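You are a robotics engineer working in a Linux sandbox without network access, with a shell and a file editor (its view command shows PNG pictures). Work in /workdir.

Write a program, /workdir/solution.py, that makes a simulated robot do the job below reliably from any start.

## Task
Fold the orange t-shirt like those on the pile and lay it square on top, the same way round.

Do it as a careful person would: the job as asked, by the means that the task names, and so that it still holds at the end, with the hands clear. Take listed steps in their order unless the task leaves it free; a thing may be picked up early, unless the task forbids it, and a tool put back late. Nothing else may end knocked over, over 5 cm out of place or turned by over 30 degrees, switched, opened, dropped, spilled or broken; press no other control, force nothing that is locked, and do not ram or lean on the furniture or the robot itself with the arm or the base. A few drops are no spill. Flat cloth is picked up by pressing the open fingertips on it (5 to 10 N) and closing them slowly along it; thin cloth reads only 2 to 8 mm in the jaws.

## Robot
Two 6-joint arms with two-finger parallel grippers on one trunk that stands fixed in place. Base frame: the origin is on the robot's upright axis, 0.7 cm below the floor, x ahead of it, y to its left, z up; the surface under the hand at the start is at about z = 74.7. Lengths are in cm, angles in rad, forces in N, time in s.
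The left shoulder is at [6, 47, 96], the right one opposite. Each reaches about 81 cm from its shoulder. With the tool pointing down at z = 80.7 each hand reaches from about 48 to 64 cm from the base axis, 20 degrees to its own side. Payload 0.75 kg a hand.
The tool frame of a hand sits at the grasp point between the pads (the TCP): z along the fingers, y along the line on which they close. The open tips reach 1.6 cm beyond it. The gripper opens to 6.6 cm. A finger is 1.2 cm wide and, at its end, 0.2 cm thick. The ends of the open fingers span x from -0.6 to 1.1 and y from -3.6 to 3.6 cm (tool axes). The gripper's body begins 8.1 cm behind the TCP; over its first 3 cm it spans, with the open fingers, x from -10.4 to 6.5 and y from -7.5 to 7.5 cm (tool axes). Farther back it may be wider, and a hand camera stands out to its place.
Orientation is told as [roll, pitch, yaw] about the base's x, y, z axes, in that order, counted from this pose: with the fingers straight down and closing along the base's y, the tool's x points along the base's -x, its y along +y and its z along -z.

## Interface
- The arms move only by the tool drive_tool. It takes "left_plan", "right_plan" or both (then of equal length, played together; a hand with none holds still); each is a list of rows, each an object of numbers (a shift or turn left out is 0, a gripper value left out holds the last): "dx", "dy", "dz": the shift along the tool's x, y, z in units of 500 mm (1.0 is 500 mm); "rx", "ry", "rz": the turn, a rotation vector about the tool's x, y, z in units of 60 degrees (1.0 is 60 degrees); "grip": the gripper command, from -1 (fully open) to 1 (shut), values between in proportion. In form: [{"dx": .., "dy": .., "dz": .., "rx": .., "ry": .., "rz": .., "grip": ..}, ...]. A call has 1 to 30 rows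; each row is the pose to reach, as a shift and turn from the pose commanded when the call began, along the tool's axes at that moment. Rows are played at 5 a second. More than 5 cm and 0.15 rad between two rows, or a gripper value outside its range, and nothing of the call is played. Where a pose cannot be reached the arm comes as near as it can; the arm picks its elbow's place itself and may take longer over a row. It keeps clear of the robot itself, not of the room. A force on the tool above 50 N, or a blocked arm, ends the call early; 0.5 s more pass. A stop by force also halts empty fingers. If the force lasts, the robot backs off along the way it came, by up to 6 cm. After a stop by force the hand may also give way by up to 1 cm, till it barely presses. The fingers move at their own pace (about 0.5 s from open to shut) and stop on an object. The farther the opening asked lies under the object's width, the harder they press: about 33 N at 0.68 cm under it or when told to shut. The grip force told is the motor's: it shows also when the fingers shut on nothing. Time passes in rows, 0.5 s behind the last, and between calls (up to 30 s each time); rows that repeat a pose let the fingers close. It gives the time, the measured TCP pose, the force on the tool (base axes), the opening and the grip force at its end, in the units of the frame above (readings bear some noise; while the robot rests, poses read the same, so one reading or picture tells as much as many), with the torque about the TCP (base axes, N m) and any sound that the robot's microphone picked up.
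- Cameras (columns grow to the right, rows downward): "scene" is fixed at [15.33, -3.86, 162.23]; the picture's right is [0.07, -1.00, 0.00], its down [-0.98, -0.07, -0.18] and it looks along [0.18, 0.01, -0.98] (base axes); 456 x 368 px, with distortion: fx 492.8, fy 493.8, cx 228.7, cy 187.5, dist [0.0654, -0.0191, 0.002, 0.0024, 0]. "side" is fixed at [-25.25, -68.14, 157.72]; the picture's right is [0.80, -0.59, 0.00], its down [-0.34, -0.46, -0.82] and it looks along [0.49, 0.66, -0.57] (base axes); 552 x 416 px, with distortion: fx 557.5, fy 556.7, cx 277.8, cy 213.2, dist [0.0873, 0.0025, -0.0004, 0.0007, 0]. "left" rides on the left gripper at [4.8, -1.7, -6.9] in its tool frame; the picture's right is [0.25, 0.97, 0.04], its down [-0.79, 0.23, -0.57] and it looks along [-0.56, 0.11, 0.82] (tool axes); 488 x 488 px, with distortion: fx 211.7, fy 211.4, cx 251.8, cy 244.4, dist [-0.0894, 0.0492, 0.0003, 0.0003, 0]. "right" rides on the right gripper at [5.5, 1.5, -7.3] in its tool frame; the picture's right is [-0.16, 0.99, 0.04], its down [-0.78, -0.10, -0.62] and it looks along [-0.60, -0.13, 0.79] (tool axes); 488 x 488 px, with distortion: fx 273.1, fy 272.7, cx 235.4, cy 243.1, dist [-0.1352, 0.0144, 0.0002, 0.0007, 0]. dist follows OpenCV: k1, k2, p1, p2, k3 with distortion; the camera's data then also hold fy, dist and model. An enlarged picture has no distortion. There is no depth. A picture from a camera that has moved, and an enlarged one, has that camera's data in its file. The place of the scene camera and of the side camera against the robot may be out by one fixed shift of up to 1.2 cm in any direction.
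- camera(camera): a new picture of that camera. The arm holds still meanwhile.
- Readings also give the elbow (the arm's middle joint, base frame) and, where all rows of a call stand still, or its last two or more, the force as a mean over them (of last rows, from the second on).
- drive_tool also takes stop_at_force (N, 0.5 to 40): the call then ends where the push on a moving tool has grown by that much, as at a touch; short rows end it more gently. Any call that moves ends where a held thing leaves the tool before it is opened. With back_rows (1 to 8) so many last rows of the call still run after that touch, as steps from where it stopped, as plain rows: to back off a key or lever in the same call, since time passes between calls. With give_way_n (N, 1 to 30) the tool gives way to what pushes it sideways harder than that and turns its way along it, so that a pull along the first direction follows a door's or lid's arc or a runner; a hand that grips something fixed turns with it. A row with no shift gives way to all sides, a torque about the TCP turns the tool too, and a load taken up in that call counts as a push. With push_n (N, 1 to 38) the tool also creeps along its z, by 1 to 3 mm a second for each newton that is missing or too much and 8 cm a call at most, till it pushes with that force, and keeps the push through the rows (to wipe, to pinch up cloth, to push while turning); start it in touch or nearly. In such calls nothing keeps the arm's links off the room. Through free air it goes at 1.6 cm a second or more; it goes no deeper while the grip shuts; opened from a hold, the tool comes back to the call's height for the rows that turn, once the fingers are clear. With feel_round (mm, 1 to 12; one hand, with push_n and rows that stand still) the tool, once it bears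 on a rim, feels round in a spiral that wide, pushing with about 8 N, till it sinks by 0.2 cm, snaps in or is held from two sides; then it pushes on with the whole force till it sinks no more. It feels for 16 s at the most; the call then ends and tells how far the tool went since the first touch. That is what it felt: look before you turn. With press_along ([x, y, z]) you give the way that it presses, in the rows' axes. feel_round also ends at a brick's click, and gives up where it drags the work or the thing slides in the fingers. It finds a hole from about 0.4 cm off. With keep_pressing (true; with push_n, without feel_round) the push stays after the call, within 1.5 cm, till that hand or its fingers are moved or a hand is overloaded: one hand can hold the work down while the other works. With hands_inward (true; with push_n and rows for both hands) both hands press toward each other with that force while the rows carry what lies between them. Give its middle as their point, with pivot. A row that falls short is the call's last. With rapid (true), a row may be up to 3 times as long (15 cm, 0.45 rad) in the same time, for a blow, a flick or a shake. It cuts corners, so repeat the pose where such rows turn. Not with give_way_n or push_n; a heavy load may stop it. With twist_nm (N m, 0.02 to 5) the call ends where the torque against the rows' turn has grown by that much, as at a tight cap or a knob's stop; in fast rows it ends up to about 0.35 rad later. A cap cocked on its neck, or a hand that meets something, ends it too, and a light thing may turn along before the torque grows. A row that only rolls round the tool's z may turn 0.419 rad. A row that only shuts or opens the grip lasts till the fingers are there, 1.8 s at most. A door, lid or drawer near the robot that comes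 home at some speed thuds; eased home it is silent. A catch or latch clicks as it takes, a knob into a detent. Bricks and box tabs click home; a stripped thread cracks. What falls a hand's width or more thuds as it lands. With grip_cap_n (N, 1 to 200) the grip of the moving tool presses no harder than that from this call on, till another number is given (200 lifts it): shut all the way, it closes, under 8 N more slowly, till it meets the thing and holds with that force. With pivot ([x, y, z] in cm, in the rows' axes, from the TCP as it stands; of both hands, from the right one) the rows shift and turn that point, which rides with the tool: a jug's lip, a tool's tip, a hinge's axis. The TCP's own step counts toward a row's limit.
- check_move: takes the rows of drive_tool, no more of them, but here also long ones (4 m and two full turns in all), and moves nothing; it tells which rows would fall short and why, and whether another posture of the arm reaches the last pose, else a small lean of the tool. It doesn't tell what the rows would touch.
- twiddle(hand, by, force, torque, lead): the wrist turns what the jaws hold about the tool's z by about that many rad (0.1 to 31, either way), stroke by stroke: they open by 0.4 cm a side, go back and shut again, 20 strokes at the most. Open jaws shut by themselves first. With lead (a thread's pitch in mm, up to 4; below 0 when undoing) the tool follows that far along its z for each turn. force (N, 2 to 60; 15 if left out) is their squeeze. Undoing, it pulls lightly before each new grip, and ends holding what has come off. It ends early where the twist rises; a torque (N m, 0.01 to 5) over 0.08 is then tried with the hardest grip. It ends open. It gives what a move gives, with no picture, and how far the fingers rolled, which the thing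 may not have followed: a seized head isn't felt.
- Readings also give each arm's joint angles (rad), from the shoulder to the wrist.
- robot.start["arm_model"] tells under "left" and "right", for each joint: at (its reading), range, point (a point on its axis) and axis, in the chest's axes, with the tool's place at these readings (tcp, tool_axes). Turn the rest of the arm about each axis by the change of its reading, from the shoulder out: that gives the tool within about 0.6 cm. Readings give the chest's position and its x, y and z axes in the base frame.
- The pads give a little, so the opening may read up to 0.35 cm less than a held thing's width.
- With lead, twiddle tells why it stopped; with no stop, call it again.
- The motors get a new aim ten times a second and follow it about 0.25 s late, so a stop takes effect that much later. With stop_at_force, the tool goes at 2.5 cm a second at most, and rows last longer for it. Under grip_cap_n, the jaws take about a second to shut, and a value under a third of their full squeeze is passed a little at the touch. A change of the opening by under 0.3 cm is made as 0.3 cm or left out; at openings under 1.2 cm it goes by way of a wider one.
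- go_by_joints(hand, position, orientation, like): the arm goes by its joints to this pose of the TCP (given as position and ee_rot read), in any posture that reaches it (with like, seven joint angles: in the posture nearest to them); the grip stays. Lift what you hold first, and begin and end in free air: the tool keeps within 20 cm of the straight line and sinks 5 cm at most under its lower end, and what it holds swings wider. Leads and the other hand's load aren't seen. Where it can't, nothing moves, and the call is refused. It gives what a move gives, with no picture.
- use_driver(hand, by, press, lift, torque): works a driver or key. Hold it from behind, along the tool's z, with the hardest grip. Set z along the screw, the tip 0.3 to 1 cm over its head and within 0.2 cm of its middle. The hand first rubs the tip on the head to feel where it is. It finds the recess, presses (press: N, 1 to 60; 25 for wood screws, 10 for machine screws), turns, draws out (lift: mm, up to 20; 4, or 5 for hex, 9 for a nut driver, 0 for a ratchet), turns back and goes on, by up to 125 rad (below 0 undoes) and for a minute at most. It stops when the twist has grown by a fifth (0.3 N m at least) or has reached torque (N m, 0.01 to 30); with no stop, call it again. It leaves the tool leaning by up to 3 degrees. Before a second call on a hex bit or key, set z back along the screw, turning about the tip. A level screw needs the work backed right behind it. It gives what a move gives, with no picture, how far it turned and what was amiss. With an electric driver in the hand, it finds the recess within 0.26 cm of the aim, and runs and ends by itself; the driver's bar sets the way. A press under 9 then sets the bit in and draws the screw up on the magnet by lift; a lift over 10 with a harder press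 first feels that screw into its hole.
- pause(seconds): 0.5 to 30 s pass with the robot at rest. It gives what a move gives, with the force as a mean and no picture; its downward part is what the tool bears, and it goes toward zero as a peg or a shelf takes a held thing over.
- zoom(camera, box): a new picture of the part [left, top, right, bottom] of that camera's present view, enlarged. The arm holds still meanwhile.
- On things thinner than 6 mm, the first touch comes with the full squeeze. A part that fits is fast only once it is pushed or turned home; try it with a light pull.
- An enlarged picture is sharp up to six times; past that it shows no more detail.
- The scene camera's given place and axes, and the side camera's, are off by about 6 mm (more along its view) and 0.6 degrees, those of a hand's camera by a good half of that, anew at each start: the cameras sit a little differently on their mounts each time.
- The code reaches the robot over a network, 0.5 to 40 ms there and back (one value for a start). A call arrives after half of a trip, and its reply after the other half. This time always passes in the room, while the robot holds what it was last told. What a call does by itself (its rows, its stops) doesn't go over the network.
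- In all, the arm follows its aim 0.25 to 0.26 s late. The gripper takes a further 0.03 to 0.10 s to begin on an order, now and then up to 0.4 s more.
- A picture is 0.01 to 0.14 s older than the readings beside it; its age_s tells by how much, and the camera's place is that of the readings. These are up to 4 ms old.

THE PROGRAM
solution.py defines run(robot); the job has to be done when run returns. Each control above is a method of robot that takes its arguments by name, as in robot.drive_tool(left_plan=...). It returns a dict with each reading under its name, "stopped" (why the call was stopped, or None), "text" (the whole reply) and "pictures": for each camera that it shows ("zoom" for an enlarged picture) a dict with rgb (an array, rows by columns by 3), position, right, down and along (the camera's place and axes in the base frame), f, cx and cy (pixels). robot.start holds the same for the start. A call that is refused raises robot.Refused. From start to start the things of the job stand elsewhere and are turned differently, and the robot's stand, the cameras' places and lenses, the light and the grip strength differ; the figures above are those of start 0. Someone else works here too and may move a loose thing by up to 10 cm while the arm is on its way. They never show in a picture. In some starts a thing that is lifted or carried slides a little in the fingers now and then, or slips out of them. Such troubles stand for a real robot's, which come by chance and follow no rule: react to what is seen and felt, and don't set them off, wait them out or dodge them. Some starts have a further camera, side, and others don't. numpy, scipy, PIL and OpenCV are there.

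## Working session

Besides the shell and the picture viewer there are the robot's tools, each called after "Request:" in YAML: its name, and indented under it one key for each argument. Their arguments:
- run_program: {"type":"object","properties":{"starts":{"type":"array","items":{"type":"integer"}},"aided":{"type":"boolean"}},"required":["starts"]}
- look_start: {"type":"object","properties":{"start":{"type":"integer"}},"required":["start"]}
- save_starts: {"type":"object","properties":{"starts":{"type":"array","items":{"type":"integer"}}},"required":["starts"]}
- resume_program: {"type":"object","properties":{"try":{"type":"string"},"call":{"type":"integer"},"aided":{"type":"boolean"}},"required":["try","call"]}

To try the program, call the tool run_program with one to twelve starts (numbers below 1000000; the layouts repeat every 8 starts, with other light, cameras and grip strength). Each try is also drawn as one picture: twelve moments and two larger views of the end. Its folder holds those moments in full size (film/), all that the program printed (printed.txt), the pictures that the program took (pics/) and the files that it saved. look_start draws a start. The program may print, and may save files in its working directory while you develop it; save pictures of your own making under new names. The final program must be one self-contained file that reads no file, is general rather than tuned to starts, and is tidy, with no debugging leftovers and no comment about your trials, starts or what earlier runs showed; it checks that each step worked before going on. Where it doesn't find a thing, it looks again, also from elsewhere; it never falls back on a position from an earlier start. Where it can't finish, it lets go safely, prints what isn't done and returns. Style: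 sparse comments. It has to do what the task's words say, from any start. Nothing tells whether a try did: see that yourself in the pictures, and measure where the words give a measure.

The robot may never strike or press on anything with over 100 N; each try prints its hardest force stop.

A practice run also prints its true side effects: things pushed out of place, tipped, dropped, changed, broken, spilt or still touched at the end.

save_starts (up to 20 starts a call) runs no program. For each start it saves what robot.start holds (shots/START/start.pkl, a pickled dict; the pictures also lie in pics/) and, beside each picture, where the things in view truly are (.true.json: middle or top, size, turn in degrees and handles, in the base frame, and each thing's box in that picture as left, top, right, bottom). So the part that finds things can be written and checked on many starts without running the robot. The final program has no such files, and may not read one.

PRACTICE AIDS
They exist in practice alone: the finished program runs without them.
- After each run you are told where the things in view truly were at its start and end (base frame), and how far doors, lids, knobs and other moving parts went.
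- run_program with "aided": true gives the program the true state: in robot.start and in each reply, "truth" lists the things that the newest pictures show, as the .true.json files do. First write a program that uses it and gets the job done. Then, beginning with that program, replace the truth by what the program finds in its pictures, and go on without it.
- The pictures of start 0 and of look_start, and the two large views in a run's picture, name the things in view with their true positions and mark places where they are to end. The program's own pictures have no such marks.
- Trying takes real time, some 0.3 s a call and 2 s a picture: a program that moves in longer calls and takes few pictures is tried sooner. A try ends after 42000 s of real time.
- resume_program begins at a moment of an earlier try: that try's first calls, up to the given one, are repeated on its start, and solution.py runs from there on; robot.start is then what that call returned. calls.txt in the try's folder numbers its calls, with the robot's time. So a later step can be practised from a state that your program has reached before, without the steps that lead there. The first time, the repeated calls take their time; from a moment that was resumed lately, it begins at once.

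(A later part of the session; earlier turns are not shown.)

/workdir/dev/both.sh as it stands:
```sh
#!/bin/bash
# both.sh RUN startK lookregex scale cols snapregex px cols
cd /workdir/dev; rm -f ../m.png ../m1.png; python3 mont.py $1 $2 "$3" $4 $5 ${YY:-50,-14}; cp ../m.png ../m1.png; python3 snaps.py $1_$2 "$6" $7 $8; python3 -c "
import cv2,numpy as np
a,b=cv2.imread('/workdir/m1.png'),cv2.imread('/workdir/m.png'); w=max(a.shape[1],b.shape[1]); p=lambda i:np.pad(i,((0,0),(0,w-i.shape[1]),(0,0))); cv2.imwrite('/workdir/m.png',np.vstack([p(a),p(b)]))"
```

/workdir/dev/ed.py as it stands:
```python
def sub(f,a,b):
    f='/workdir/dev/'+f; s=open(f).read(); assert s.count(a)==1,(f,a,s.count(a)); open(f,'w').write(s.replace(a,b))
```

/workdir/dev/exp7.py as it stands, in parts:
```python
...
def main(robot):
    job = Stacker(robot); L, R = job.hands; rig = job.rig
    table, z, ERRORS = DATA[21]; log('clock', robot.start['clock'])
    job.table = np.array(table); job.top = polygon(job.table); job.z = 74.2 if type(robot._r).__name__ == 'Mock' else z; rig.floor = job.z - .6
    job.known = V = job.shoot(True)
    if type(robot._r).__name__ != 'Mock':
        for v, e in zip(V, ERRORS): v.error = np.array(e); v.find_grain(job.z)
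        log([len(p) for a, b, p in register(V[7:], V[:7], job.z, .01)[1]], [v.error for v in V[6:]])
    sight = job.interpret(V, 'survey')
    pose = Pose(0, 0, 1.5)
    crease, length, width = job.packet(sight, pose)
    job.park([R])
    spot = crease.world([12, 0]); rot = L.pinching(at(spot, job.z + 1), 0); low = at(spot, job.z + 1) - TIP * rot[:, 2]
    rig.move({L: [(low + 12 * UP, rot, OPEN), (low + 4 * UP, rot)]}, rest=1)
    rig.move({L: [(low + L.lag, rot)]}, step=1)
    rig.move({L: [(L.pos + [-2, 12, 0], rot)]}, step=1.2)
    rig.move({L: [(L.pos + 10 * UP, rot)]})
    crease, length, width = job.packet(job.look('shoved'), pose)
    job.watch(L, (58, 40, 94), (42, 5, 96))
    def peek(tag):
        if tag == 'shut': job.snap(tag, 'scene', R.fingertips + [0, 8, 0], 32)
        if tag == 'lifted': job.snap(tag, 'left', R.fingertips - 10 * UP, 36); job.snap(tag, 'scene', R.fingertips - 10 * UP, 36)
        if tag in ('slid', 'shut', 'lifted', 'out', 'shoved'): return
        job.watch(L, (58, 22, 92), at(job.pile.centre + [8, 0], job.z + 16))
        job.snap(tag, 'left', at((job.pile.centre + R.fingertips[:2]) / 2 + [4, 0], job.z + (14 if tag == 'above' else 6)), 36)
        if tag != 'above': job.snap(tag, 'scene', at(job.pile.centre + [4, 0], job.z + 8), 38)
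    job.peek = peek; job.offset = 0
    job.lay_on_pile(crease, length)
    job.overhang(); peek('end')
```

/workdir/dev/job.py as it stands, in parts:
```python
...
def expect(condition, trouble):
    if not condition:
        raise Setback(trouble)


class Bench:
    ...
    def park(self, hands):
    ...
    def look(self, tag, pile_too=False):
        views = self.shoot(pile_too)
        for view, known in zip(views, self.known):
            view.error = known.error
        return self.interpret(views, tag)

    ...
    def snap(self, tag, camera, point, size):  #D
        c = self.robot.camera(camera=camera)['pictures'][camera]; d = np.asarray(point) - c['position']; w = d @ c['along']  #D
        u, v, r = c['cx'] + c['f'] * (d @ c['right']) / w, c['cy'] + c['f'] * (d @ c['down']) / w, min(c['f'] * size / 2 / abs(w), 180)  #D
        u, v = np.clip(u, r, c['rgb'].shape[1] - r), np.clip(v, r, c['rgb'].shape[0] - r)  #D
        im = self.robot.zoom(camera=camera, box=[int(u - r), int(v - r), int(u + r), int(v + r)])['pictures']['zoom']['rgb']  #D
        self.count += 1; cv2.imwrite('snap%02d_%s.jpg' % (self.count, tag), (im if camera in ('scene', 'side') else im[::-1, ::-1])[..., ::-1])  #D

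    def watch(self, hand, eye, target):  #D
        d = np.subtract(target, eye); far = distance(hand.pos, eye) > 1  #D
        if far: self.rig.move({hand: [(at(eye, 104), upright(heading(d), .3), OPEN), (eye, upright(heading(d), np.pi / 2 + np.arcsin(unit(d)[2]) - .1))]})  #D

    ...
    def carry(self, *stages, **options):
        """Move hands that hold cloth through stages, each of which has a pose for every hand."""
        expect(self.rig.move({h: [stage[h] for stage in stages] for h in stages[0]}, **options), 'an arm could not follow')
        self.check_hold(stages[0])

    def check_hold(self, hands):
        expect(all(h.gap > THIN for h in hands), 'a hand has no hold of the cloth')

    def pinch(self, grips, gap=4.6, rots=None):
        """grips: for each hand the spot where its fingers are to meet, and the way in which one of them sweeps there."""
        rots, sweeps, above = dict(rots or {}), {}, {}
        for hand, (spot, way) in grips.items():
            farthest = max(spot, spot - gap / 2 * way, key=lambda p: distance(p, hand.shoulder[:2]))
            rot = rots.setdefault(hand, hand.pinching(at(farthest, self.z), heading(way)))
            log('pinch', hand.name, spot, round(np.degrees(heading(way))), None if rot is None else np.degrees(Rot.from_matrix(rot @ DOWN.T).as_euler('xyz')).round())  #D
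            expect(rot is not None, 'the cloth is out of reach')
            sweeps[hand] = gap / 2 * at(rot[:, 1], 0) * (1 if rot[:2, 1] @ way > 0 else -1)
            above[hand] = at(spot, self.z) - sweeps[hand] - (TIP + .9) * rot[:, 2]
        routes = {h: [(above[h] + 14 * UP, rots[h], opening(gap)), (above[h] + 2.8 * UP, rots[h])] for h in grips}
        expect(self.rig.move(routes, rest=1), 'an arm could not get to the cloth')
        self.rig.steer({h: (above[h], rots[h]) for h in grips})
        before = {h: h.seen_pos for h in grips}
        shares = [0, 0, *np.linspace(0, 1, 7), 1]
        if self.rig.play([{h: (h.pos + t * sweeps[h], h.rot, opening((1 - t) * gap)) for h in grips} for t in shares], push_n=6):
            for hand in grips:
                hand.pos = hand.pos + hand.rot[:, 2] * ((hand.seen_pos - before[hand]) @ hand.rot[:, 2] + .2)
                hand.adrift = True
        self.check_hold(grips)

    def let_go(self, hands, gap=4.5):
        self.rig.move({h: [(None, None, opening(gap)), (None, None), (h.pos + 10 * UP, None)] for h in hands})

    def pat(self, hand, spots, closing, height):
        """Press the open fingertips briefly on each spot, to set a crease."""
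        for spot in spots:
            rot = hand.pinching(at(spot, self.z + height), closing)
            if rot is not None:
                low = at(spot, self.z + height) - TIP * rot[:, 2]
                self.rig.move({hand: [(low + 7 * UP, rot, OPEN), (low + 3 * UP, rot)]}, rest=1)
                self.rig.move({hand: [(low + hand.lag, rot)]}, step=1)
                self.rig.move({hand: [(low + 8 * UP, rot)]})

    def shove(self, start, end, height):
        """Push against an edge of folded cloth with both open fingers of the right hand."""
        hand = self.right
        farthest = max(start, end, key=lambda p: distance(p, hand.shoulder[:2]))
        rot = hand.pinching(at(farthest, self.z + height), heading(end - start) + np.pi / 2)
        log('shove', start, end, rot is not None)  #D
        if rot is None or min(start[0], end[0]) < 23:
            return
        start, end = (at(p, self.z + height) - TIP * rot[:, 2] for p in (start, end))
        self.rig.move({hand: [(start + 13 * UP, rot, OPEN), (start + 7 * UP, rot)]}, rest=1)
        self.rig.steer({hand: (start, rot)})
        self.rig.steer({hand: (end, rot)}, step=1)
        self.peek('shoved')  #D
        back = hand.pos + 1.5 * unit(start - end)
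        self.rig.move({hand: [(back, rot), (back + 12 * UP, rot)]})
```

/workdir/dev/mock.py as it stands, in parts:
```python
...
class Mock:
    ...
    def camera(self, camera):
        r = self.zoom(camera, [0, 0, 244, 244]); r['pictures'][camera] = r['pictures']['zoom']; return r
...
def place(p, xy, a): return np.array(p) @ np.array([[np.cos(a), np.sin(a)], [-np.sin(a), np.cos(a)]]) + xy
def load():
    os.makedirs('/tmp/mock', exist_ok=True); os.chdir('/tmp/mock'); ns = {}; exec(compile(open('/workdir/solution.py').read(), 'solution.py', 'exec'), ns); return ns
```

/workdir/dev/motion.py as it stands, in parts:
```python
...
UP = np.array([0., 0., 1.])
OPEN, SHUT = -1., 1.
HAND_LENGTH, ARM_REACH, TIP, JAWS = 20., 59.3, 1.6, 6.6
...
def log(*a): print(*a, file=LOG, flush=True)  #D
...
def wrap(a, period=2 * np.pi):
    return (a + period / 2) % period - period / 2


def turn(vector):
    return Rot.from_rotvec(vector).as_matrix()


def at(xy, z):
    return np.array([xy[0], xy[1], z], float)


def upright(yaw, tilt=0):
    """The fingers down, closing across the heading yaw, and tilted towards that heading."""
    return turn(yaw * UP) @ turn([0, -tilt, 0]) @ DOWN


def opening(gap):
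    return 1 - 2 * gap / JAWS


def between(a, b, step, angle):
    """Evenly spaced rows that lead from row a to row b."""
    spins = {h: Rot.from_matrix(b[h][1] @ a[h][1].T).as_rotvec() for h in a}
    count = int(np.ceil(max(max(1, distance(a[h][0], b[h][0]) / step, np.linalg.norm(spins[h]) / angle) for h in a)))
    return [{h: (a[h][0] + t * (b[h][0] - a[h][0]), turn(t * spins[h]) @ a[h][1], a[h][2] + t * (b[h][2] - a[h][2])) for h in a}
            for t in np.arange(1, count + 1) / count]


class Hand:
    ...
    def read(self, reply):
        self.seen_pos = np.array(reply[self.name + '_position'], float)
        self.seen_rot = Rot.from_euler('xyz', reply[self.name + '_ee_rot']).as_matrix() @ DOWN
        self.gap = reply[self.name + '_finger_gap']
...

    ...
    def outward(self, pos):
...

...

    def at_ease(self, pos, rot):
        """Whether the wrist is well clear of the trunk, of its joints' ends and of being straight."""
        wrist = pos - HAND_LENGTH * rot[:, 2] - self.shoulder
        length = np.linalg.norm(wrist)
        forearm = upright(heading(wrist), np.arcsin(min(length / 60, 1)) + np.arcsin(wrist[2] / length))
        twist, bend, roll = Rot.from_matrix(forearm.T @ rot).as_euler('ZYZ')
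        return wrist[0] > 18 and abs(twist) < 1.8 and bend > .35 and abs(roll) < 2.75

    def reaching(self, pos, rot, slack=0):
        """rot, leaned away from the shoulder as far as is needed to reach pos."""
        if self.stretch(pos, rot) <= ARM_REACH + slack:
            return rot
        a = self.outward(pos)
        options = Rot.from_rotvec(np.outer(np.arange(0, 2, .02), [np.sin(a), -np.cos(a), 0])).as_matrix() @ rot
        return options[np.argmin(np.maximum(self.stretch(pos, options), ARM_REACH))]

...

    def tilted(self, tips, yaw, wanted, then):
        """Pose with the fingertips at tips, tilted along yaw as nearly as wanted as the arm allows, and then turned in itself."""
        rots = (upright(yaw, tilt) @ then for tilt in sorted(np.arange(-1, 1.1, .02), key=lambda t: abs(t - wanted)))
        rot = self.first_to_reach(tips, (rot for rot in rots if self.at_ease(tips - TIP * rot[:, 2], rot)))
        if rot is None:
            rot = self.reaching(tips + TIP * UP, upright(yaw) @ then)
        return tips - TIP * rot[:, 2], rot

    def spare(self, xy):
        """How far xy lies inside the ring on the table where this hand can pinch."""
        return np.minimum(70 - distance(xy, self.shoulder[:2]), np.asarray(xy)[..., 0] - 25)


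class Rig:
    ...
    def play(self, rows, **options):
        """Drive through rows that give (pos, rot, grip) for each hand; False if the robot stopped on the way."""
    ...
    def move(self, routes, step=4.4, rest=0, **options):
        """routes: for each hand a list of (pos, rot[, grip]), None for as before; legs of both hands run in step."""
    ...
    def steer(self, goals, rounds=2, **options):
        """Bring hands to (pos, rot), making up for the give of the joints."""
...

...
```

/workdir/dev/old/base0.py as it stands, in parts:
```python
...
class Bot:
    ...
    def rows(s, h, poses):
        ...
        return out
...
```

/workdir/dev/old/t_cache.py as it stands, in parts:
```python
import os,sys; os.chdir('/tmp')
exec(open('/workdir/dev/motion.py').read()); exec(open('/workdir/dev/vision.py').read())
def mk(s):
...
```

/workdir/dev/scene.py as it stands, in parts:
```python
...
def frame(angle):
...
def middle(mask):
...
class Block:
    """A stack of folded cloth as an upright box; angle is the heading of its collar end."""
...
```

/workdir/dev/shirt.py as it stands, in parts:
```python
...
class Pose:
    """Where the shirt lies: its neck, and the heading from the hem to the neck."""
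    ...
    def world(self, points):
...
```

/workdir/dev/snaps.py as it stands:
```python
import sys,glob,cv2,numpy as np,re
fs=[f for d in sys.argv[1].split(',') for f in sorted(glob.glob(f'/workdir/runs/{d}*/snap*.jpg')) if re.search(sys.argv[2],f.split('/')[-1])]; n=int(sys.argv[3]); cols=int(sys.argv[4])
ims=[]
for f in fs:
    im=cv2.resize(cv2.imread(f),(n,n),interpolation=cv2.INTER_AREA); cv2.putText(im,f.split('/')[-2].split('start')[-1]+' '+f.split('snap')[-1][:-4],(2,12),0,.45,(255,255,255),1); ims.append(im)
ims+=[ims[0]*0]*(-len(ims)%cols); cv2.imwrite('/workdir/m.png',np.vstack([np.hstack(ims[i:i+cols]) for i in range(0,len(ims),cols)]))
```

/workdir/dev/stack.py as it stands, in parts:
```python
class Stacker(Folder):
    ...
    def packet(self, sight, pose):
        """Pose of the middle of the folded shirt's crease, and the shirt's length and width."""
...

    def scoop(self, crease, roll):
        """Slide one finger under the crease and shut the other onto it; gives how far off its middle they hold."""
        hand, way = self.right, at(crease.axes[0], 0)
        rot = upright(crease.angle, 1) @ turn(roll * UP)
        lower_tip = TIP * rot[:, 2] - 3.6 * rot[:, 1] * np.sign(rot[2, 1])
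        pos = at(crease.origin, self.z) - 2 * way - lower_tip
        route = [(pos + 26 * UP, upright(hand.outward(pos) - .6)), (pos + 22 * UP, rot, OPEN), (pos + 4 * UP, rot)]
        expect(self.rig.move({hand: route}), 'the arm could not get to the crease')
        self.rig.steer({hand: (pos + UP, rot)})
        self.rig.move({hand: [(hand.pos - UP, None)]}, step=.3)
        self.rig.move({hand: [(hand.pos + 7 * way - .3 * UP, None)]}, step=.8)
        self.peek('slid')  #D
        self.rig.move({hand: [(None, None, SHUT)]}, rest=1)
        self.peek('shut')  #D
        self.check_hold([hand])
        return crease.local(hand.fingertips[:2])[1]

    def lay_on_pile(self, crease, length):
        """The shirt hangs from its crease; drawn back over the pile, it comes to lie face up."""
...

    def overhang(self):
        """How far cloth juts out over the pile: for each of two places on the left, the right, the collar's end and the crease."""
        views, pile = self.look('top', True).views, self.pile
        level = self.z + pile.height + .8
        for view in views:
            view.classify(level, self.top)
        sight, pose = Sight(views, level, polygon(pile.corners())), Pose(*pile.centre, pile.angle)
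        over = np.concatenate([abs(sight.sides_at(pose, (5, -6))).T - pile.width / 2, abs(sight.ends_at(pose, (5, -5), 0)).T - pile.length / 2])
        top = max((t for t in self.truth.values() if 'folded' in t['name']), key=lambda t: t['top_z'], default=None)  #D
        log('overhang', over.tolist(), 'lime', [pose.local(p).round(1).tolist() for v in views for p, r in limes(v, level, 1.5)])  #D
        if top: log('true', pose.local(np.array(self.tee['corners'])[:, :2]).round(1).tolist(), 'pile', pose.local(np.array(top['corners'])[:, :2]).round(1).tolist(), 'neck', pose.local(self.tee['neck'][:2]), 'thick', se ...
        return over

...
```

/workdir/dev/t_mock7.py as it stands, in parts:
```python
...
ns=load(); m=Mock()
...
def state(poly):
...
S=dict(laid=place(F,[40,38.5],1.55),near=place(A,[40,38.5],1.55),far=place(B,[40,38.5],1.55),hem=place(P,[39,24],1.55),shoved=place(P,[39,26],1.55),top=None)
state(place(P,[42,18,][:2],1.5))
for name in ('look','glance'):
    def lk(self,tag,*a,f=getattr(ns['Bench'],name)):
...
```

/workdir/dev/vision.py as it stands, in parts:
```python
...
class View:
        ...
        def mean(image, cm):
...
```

Request:
resume_program:
  try: "022_start21"
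  call: 334
  aided: true

```text
start 21: the program ran to its end; ended at 438 s after 121 calls; force stops 0; side effects: none; picture: runs/024_start21/film.png
truly, at the start (base frame, cm): orange t-shirt middle [46.9, 9.9, 76.9], its own corners (two of the hem, then the upper outer ends) [[41.6, 13.6, 74.0], [47.7, 13.1, 75.9], [52.3, 3.9, 73.9], [41.3, 17.0, 73.9]], the middle of its top edge [58.8, 10.7, 74.0], 20% lying open; folded orange t-shirt middle [53.8, -19.8, 78.7]; folded orange t-shirt middle [53.7, -20.4, 76.7]; folded orange t-shirt middle [54.3, -19.7, 74.8]
truly, at the end (base frame, cm): orange t-shirt middle [55.0, -23.5, 79.6], its own corners (two of the hem, then the upper outer ends) [[62.8, -20.9, 74.3], [61.8, -28.0, 75.3], [60.8, -19.8, 77.4], [54.2, -31.1, 79.5]], the middle of its top edge [65.7, -22.1, 74.4], 22% lying open; folded orange t-shirt middle [45.0, -19.4, 78.7]
```

```bash
cd /workdir/dev; grep -v "^  [lr] .*[0-9] $\|^LOOK\|^laid\|^ \[" ../runs/024_start21/log.txt | cut -c1-230 | sed -n 4,52p; grep -B1 "^offset" ../runs/024_start21/log.txt; ./both.sh 024 start21 "survey|shoved" .8 3 "." 250 6
```

```text
pile [ 53.68 -19.97] -3 [21.83 19.78  5.5 ]
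packet [42.75  7.08] 86.61894095674195 size 23.1 18.9 fill 0.97 [[ 10.8  12.1  12.   11.   11.2  11.3  11.5  11.1]
packet [40.81 17.99] 86.29665219698086 size 23.6 19.0 fill 0.96 [[ 10.9  12.2  12.4  11.   11.   11.5  11.6  11.5]
offset -0.5730420349516059
overhang [[-4.691602962036648, -0.09160296203664942], [0.6083970379633481, 2.208397037963353], [-5.613676191389085, -1.3136761913890886], [5.786323808610909, 9.78632380861092]] lime [[-12.8, 2.6], [-12.6, 1.8], [-12.5, 1.8], [2.4,
true [[-7.3, -12.4], [14.5, -10.2], [11.1, 5.0], [-8.0, 5.6]] pile [[-19.7, -7.3], [-1.2, -11.3], [2.9, 8.3], [-16.2, 11.3]] neck [12.11 -1.54] thick 5.599999999999994
real 633.3783915042877
  r t390.9 (49s) cmd [41.  12.3 78.6] err [-0.1 -0.7 -1.4] F [-2.9 -4.8  2.7] gap 0.77 
offset -0.5730420349516059
```

View /workdir/m.png

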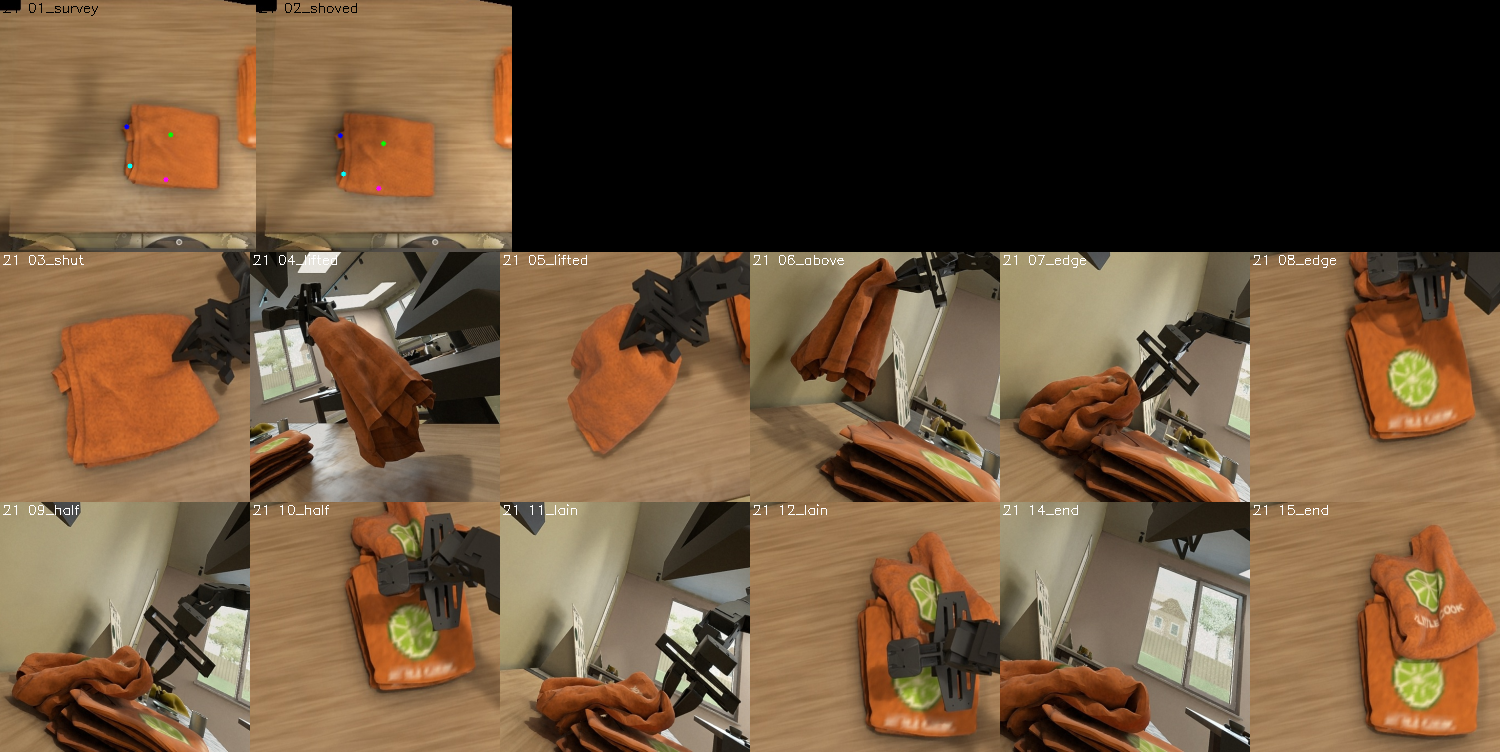

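```bash
cd /workdir/dev; cp stack.py old/stack_onehand.py; cp motion.py old/motion2.py; python3 - <<'E'
from ed import sub
s=open('motion.py').read()
i=s.index("    def at_ease"); j=s.index("    def reaching("); s=s[:i]+s[j:]
i=s.index("    def tilted"); j=s.index("    def spare"); s=s[:i]+s[j:]
open('motion.py','w').write(s)
sub('job.py',"sweeps[hand] = gap / 2 * at(rot[:, 1], 0) * (1 if rot[:2, 1] @ way > 0 else -1)","sweeps[hand] = gap / 2 * at(rot[:2, 1] * (1 if rot[:2, 1] @ way > 0 else -1), -abs(rot[2, 1]))")
s=open('job.py').read()
i=s.index("        before = {h: h.seen_pos for h in grips}"); j=s.index("    def let_go")
s=s[:i]+'''        self.press([{h: (h.pos + t * sweeps[h], h.rot, opening((1 - t) * gap)) for h in grips} for t in (0, 0, *np.linspace(0, 1, 7), 1)], 6)
        self.check_hold(grips)

    def press(self, rows, force):
        before = {h: h.seen_pos - h.pos for h in rows[0]}
        if self.rig.play(rows, push_n=force):
            for hand in before:
                hand.pos = hand.pos + hand.rot[:, 2] * (.2 - (hand.lag + before[hand]) @ hand.rot[:, 2])
                hand.adrift = True

    def slide(self, hand, start, end, height):
        """Slide folded cloth from one pose to another, with the open fingertips pressed on its middle."""
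        spin = wrap(end.angle - start.angle)
        yaw = hand.outward((start.origin + end.origin) / 2)
        first, last = ({hand: (at(p.origin, self.z + height + TIP), upright(yaw + s * spin), OPEN)} for p, s in ((start, -.5), (end, .5)))
        pos, rot = first[hand][:2]
        expect(self.rig.move({hand: [(pos + 12 * UP, rot, OPEN), (pos + 3.5 * UP, rot)]}, rest=1), 'an arm could not get to the cloth')
        self.rig.steer({hand: (pos + .5 * UP, rot)})
        offset = hand.pos - pos - 1.2 * UP
        self.press([{hand: (row[hand][0] + offset, *row[hand][1:])} for row in [first] * 3 + between(first, last, 1.8, .13)], 4)
        self.peek('slid')  #D
        self.rig.move({hand: [(hand.pos - at(hand.lag, -3), None), (hand.pos - at(hand.lag, -12), None)]}, step=2)

'''+s[j:]
i=s.index("    def pat("); j=s.index("    def shove"); s=s[:i]+s[j:]
open('job.py','w').write(s)
s=open('stack.py').read()
i=s.index("    def scoop"); j=s.index("    def overhang")
s=s[:i]+'''    def lay_on_pile(self, crease, length, width):
        """The shirt hangs from both ends of its crease; drawn back over the pile, it comes to lie face up."""
        pile, bite, half, lean = self.pile, 3, width / 2 - 2.8, .4
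        grips, rots = {}, {}
        for hand, tilt in zip(self.hands, (-.12, .5)):
            grips[hand] = crease.world([bite, -hand.side * half]), crease.axes[0]
            rots[hand] = turn(-lean * at(crease.axes[1], 0)) @ upright(crease.angle - np.pi / 2, tilt)
        self.pinch(grips, 6, rots)
        self.peek('shut')  #D

        def holding(xy, height, facing, lean, tilts=(-.3, .4)):
            goals = {}
            for hand, tilt in zip(self.hands, tilts):
                across = at(frame(facing)[1], 0)
                tips = at(xy, self.z + height) + hand.side * (half + .4) * across
                rot = hand.reaching(tips + TIP * UP, turn(-lean * across) @ upright(facing + np.pi / 2, tilt))
                goals[hand] = tips - TIP * rot[:, 2], rot
            return goals

        def over(place, height, lean):
            return holding(pile.centre + place * pile.axes[0], pile.height + height, pile.angle, lean)
        facing, drop = crease.angle - np.pi, length - bite
        high, start = pile.height + drop + 7, pile.length / 2 + 3
        self.carry(holding(crease.world([8, 0]), 15, facing, -.1, (-.12, .5)), holding(crease.world([4, 0]), high, facing, 0, (-.12, .5)), step=2.5)
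        self.peek('lifted')  #D
        path = np.linspace([*crease.world([4, 0]), facing], [*pile.centre + start * pile.axes[0], pile.angle], 5)[1:]
        self.carry(*(holding(p[:2], high, p[2], 0) for p in path), step=2.5)
        self.rig.steer(over(start, drop - 2, 0), step=2, rest=1)
        self.check_hold(self.hands)
        self.peek('above')  #D
        self.covered = True
        self.carry(over(start - 9, drop - 2.5, .2), over(start - 15, drop - 7, .4), step=1.5)
        self.peek('half')  #D
        self.rig.steer(over(bite - length / 2, 3, .6), step=1.5)
        self.peek('lain')  #D
        self.rig.move({h: [(None, None, opening(4)), (h.pos - 4 * h.rot[:, 2] - at(pile.axes[0], 0), None)] for h in self.hands}, step=1)
        self.rig.move({h: [(h.pos + 10 * UP, None)] for h in self.hands})

'''+s[j:]
open('stack.py','w').write(s)
s=open('exp7.py').read()
i=s.index("    job.park([R])")
s=s[:i]+'''    def piles(): log('piles', [(t['middle'] if 'middle' in t else None, t.get('turn')) for t in job.truth.values() if 'folded' in t['name']], [np.array(t['corners'])[:, :2].mean(0).round(1).tolist() for t in job.truth.values() if 'folded' in t['name']])
    def peek(tag):
        c = (L.fingertips + R.fingertips) / 2
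        if tag == 'slid': return
        job.snap(tag, 'scene', at(c, (c[2] + job.z) / 2), 44)
        if 'side' in CAMS: job.snap(tag, 'side', at(c, (c[2] + job.z) / 2), 44)
        if tag in ('shut', 'above', 'half', 'lain'):
            job.count += 1; cv2.imwrite('snap%02d_%s.jpg' % (job.count, tag), robot.camera(camera='right')['pictures']['right']['rgb'][..., ::-1])
    CAMS = []
    try: robot.camera(camera='side'); CAMS = ['side']
    except Exception: pass
    job.peek = peek
    home = Pose(*job.pile.centre, job.pile.angle); piles()
    job.slide(L, Pose(*crease.world([length / 2, 0]), crease.angle), Pose(38, 11 + length / 2, np.pi / 2), 2.2)
    job.slide(R, home, Pose(47, -36, -1.2), job.pile.height)
    job.look('away', True); piles()
    job.slide(R, Pose(*job.pile.centre, job.pile.angle), Pose(41, -6, .05), job.pile.height)
    job.pile.centre = np.array([41., -6])
    crease, length, width = job.packet(job.look('near'), pose); piles()
    job.lay_on_pile(crease, length, width)
    job.overhang(); piles()
    job.watch(L, (48, 30, 88), at(job.pile.centre, job.z + 12)); job.snap('end', 'left', at(job.pile.centre, job.z + 6), 30); job.snap('end', 'scene', at(job.pile.centre, job.z + 6), 34)
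    job.slide(R, Pose(*job.pile.centre, job.pile.angle), home, job.pile.height + 2.2)
    rig.move({R: [((30, -45, 112), None)]})
    job.pile = Block(home.origin, home.angle, job.pile.length, job.pile.width, job.pile.height); job.pile.lime = 0
    job.snap('back', 'left', at(job.pile.centre, job.z + 6), 30); job.snap('back', 'scene', at(job.pile.centre, job.z + 6), 34)
    job.overhang(); piles()
'''
s=s.replace("    job.look('away', True)","    job.pile.centre = np.array([47., -36]); job.look('away', True)")
open('exp7.py','w').write(s)
s=open('t_mock7.py').read()
s=s.replace("for name in ('look'","""def sl(self,hand,a,b,h,f=ns['Bench'].slide):
    f(self,hand,a,b,h)
    if hand.side<0: m.pile=(b.origin*1.,b.angle)
    else: state(place(P,b.world([11.3,0]),b.angle))
ns['Bench'].slide=sl; del S['near']
for name in ('look'""")
open('t_mock7.py','w').write(s)
E
./build.sh motion vision scene shirt job unfold fold stack shim exp7; python3 t_mock7.py 2>&1 | tail; tail -4 /tmp/mock/log.txt | cut -c1-200; python3 -c "
import pickle,glob
d=pickle.load(open(glob.glob('/workdir/runs/024_start21/look01*.pkl')[0],'rb')); print(d['truth'][-1])"
```

```text
1253 ../solution.py
limit left [6] [36.  1. 89.] [-1.1   0.46  1.6   0.5   0.65 -2.98] ['lay_on_pile:1165']
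singular right [ 36. -14.  88.] [ 0.87  0.15  2.17 -0.32  0.2  -0.56] ['lay_on_pile:1165']
limit left [6] [32.  1. 84.] [-1.23  0.52  1.75  0.93  0.57 -3.48] ['lay_on_pile:1167']
limit left [6] [28.  2. 91.] [-1.29  0.34  1.79  0.8   0.7  -3.36] ['lay_on_pile:1168']
limit left [6] [ 28.   2. 100.] [-1.29  0.21  1.63  0.62  0.92 -3.11] ['overhang:1172', 'look:751', 'shoot:712', 'park:704']
LOOK 23 top area 0 [] [49, 39, 0] 0.5 real 14
overhang [[-0.16144214044637373, -0.16144214044637728], [-0.5614421404463741, -0.5614421404463705], [-0.35861130633809957, -0.3586113063380978], [0.04138869366190079, 0.04138869366189901]] lime [[-3.9
piles [] []
real 15.029837131500244
{'name': 'folded orange t-shirt', 'centre': [53.7, -20.4, 76.7], 'corners': [[43.8, -11.1, 77.5], [44.1, -30.0, 77.6], [63.6, -30.1, 77.6], [65.7, -11.5, 77.1]], 'top_z': 77.8}
```

```bash
cd /workdir/dev; wc -l *.py; cat motion.py
```

```text
    2 ed.py
   36 exp5.py
   34 exp6.py
   42 exp7.py
  121 fold.py
   25 ik.py
  219 job.py
   83 mock.py
   18 mont.py
  191 motion.py
   26 off.py
   10 raw.py
  173 scene.py
   15 shim.py
   72 shirt.py
    6 snaps.py
   74 stack.py
   11 t_lag.py
   15 t_mock.py
   20 t_mock7.py
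    8 t_pile.py
   18 t_pile2.py
   15 t_side.py
  109 unfold.py
   24 util.py
    1 var.py
  217 vision.py
 1585 total
import time, pickle  #D
import cv2
import numpy as np
from scipy import ndimage
from scipy.optimize import least_squares
from scipy.spatial.transform import Rotation as Rot

DOWN = np.diag([-1., 1., -1.])
UP = np.array([0., 0., 1.])
OPEN, SHUT = -1., 1.
HAND_LENGTH, ARM_REACH, TIP, JAWS = 20., 59.3, 1.6, 6.6
BODY = np.array([[x, y, z] for x in (-10.4, 6.5) for y in (-7.5, 7.5) for z in (-8.1, -11.1)])
LOG = open('log.txt', 'w'); TRACK = []; T0 = time.time()  #D
def log(*a): print(*a, file=LOG, flush=True)  #D
np.set_printoptions(precision=2, suppress=True, linewidth=200)  #D


def unit(v):
    v = np.asarray(v, float)
    return v / max(np.linalg.norm(v), 1e-9)


def distance(a, b):
    return np.linalg.norm(np.subtract(a, b), axis=-1)


def heading(v):
    return np.arctan2(v[1], v[0])


def wrap(a, period=2 * np.pi):
    return (a + period / 2) % period - period / 2


def turn(vector):
    return Rot.from_rotvec(vector).as_matrix()


def at(xy, z):
    return np.array([xy[0], xy[1], z], float)


def upright(yaw, tilt=0):
    """The fingers down, closing across the heading yaw, and tilted towards that heading."""
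    return turn(yaw * UP) @ turn([0, -tilt, 0]) @ DOWN


def opening(gap):
    return 1 - 2 * gap / JAWS


def between(a, b, step, angle):
    """Evenly spaced rows that lead from row a to row b."""
    spins = {h: Rot.from_matrix(b[h][1] @ a[h][1].T).as_rotvec() for h in a}
    count = int(np.ceil(max(max(1, distance(a[h][0], b[h][0]) / step, np.linalg.norm(spins[h]) / angle) for h in a)))
    return [{h: (a[h][0] + t * (b[h][0] - a[h][0]), turn(t * spins[h]) @ a[h][1], a[h][2] + t * (b[h][2] - a[h][2])) for h in a}
            for t in np.arange(1, count + 1) / count]


class Hand:
    def __init__(self, name, start):
        self.name = name
        self.side = 1 if name == 'left' else -1
        self.shoulder = np.array(start['chest position']) + start['arm_model'][name]['point'][1]
        self.grip = OPEN
        self.read(start)
        self.pos, self.rot = self.seen_pos, self.seen_rot
        self.adrift = True

    def read(self, reply):
        self.seen_pos = np.array(reply[self.name + '_position'], float)
        self.seen_rot = Rot.from_euler('xyz', reply[self.name + '_ee_rot']).as_matrix() @ DOWN
        self.gap = reply[self.name + '_finger_gap']
        self.force = np.array(reply[self.name + '_contact_force'], float)

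    @property
    def yaw(self):
        return heading(self.rot[:, 1]) - np.pi / 2

    @property
    def lag(self):
        return self.pos - self.seen_pos

    @property
    def fingertips(self):
        return self.seen_pos + TIP * self.seen_rot[:, 2]

    def order(self, pos, rot, grip):
        shift = self.rot.T @ (pos - self.pos) / 50
        spin = Rot.from_matrix(self.rot.T @ rot).as_rotvec() / (np.pi / 3)
        return dict(zip(('dx', 'dy', 'dz', 'rx', 'ry', 'rz', 'grip'), map(float, [*shift, *spin, np.clip(grip, OPEN, SHUT)])))

    def outward(self, pos):
        return heading(np.asarray(pos)[:2] - self.shoulder[:2])

    def stretch(self, pos, rot):
        """Distance of the wrist from the shoulder; more where the shoulder or the wrist would bend too far."""
        wrist = pos - HAND_LENGTH * rot[..., 2] - self.shoulder
        length, flat = np.linalg.norm(wrist, axis=-1), np.linalg.norm(wrist[..., :2], axis=-1)
        rise, elbow = np.arcsin(wrist[..., 2] / length), np.arccos(np.minimum(length / 60, 1))
        lean = np.sum(wrist[..., :2] * rot[..., :2, 2], axis=-1) / flat
        bend = np.arccos(np.clip(lean * np.cos(rise - elbow) + rot[..., 2, 2] * np.sin(rise - elbow), -1, 1))
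        return np.maximum(length, ARM_REACH + 10 * np.maximum(.13 - rise - elbow, bend - 2.12))

    def reaching(self, pos, rot, slack=0):
        """rot, leaned away from the shoulder as far as is needed to reach pos."""
        if self.stretch(pos, rot) <= ARM_REACH + slack:
            return rot
        a = self.outward(pos)
        options = Rot.from_rotvec(np.outer(np.arange(0, 2, .02), [np.sin(a), -np.cos(a), 0])).as_matrix() @ rot
        return options[np.argmin(np.maximum(self.stretch(pos, options), ARM_REACH))]

    def first_to_reach(self, spot, rots):
        return next((rot for rot in rots if self.stretch(spot - TIP * rot[:, 2], rot) <= ARM_REACH - .5), None)

    def pinching(self, spot, closing):
        """Orientation that sets both fingertips on spot, closing along that heading as nearly as reach allows."""
        out = self.outward(spot)
        off = wrap(closing + np.pi / 2 - out, np.pi)
        return self.first_to_reach(spot, (upright(out + share * off, tilt) for share in (1, .8, .6, .4, .2, 0)
                                          for tilt in np.arange(0, .4 if share > .5 else .66, .02)))

    def spare(self, xy):
        """How far xy lies inside the ring on the table where this hand can pinch."""
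        return np.minimum(70 - distance(xy, self.shoulder[:2]), np.asarray(xy)[..., 0] - 25)


class Rig:
    def __init__(self, robot):
        self.robot = robot
        self.hands = self.left, self.right = Hand('left', robot.start), Hand('right', robot.start)
        self.last = robot.start
        self.floor = -np.inf

    def note(self, reply):
        self.last = reply
        for hand in self.hands:
            hand.read(reply)

    def clear_of_table(self, pos, rot, grip):
        half = JAWS * (1 - grip) / 4 + .3
        tips = np.array([[0, half, TIP], [0, -half, TIP]])
        lowest = pos[2] + min((tips @ rot[2]).min(), (BODY @ rot[2]).min() - 1.5)
        return pos + max(0, self.floor - lowest) * UP, rot, grip

    def play(self, rows, **options):
        """Drive through rows that give (pos, rot, grip) for each hand; False if the robot stopped on the way."""
        for first in range(0, len(rows), 30):
            part = rows[first:first + 30]
            plans = {hand.name + '_plan': [hand.order(*row[hand]) for row in part] for hand in part[0]}
            t = time.time()  #D
            self.note(self.robot.drive_tool(**plans, **options))
            stopped = self.last['stopped'] or 'out of reach' in self.last['text']
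            for hand, end in part[-1].items():
                hand.pos, hand.rot, hand.grip = end
                if stopped:
                    hand.pos, hand.rot, hand.adrift = hand.seen_pos, hand.seen_rot, True
                log('  %s t%.1f (%.0fs) cmd %s err %s F %s gap %.2f %s' % (hand.name[0], self.last['clock'], time.time() - t, hand.pos.round(1), -hand.lag.round(1), hand.force, hand.gap, options or ''))  #D
            TRACK.extend((h.name, [r[h] for r in part], self.last.get(h.name + '_joint angles'), h.seen_pos, h.seen_rot, h.force, dict(options), stopped) for h in part[0])  #D
            extra = [l for l in self.last['text'].split('\n') if l and not l.startswith(('left_', 'right_', 'clock', 'chest', 'left joints', 'right joints')) and 'stops so far' not in l]  #D
            if extra or self.last['stopped']: log('  !', self.last['stopped'], extra)  #D
            if stopped:
                return False
        return True

    def move(self, routes, step=4.4, rest=0, **options):
        """routes: for each hand a list of (pos, rot[, grip]), None for as before; legs of both hands run in step."""
        rows = [{hand: (hand.pos, hand.rot, hand.grip) for hand in routes}]
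        for leg in zip(*routes.values()):
            goals = {}
            for hand, goal in zip(routes, leg):
                pos, rot, grip = (old if new is None else np.asarray(new, float) for old, new in zip(rows[-1][hand], (*goal, None)))
                goals[hand] = pos, hand.reaching(pos, rot), grip
            for row in between(rows[-1], goals, step, .135):
                row = {h: self.clear_of_table(pos, h.reaching(pos, rot, .3), grip) for h, (pos, rot, grip) in row.items()}
                rows += between(rows[-1], row, 4.9, .148)
        return self.play(rows[1:] + rows[-1:] * rest, **options)

    def steer(self, goals, rounds=2, **options):
        """Bring hands to (pos, rot), making up for the give of the joints."""
        for _ in range(rounds):
            self.move({h: [(pos + h.lag, rot)] for h, (pos, rot) in goals.items()}, **options)
            if all(distance(h.seen_pos, pos) < .4 for h, (pos, _) in goals.items()):
                break

    def settle(self, hand):
        """Make the commanded pose known again after a stop or a push."""
        if hand.adrift:
            angles = Rot.from_matrix(hand.rot @ DOWN.T).as_euler('xyz')
            self.note(self.robot.go_by_joints(hand=hand.name, position=hand.pos.tolist(), orientation=angles.tolist()))
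            hand.adrift = False
```

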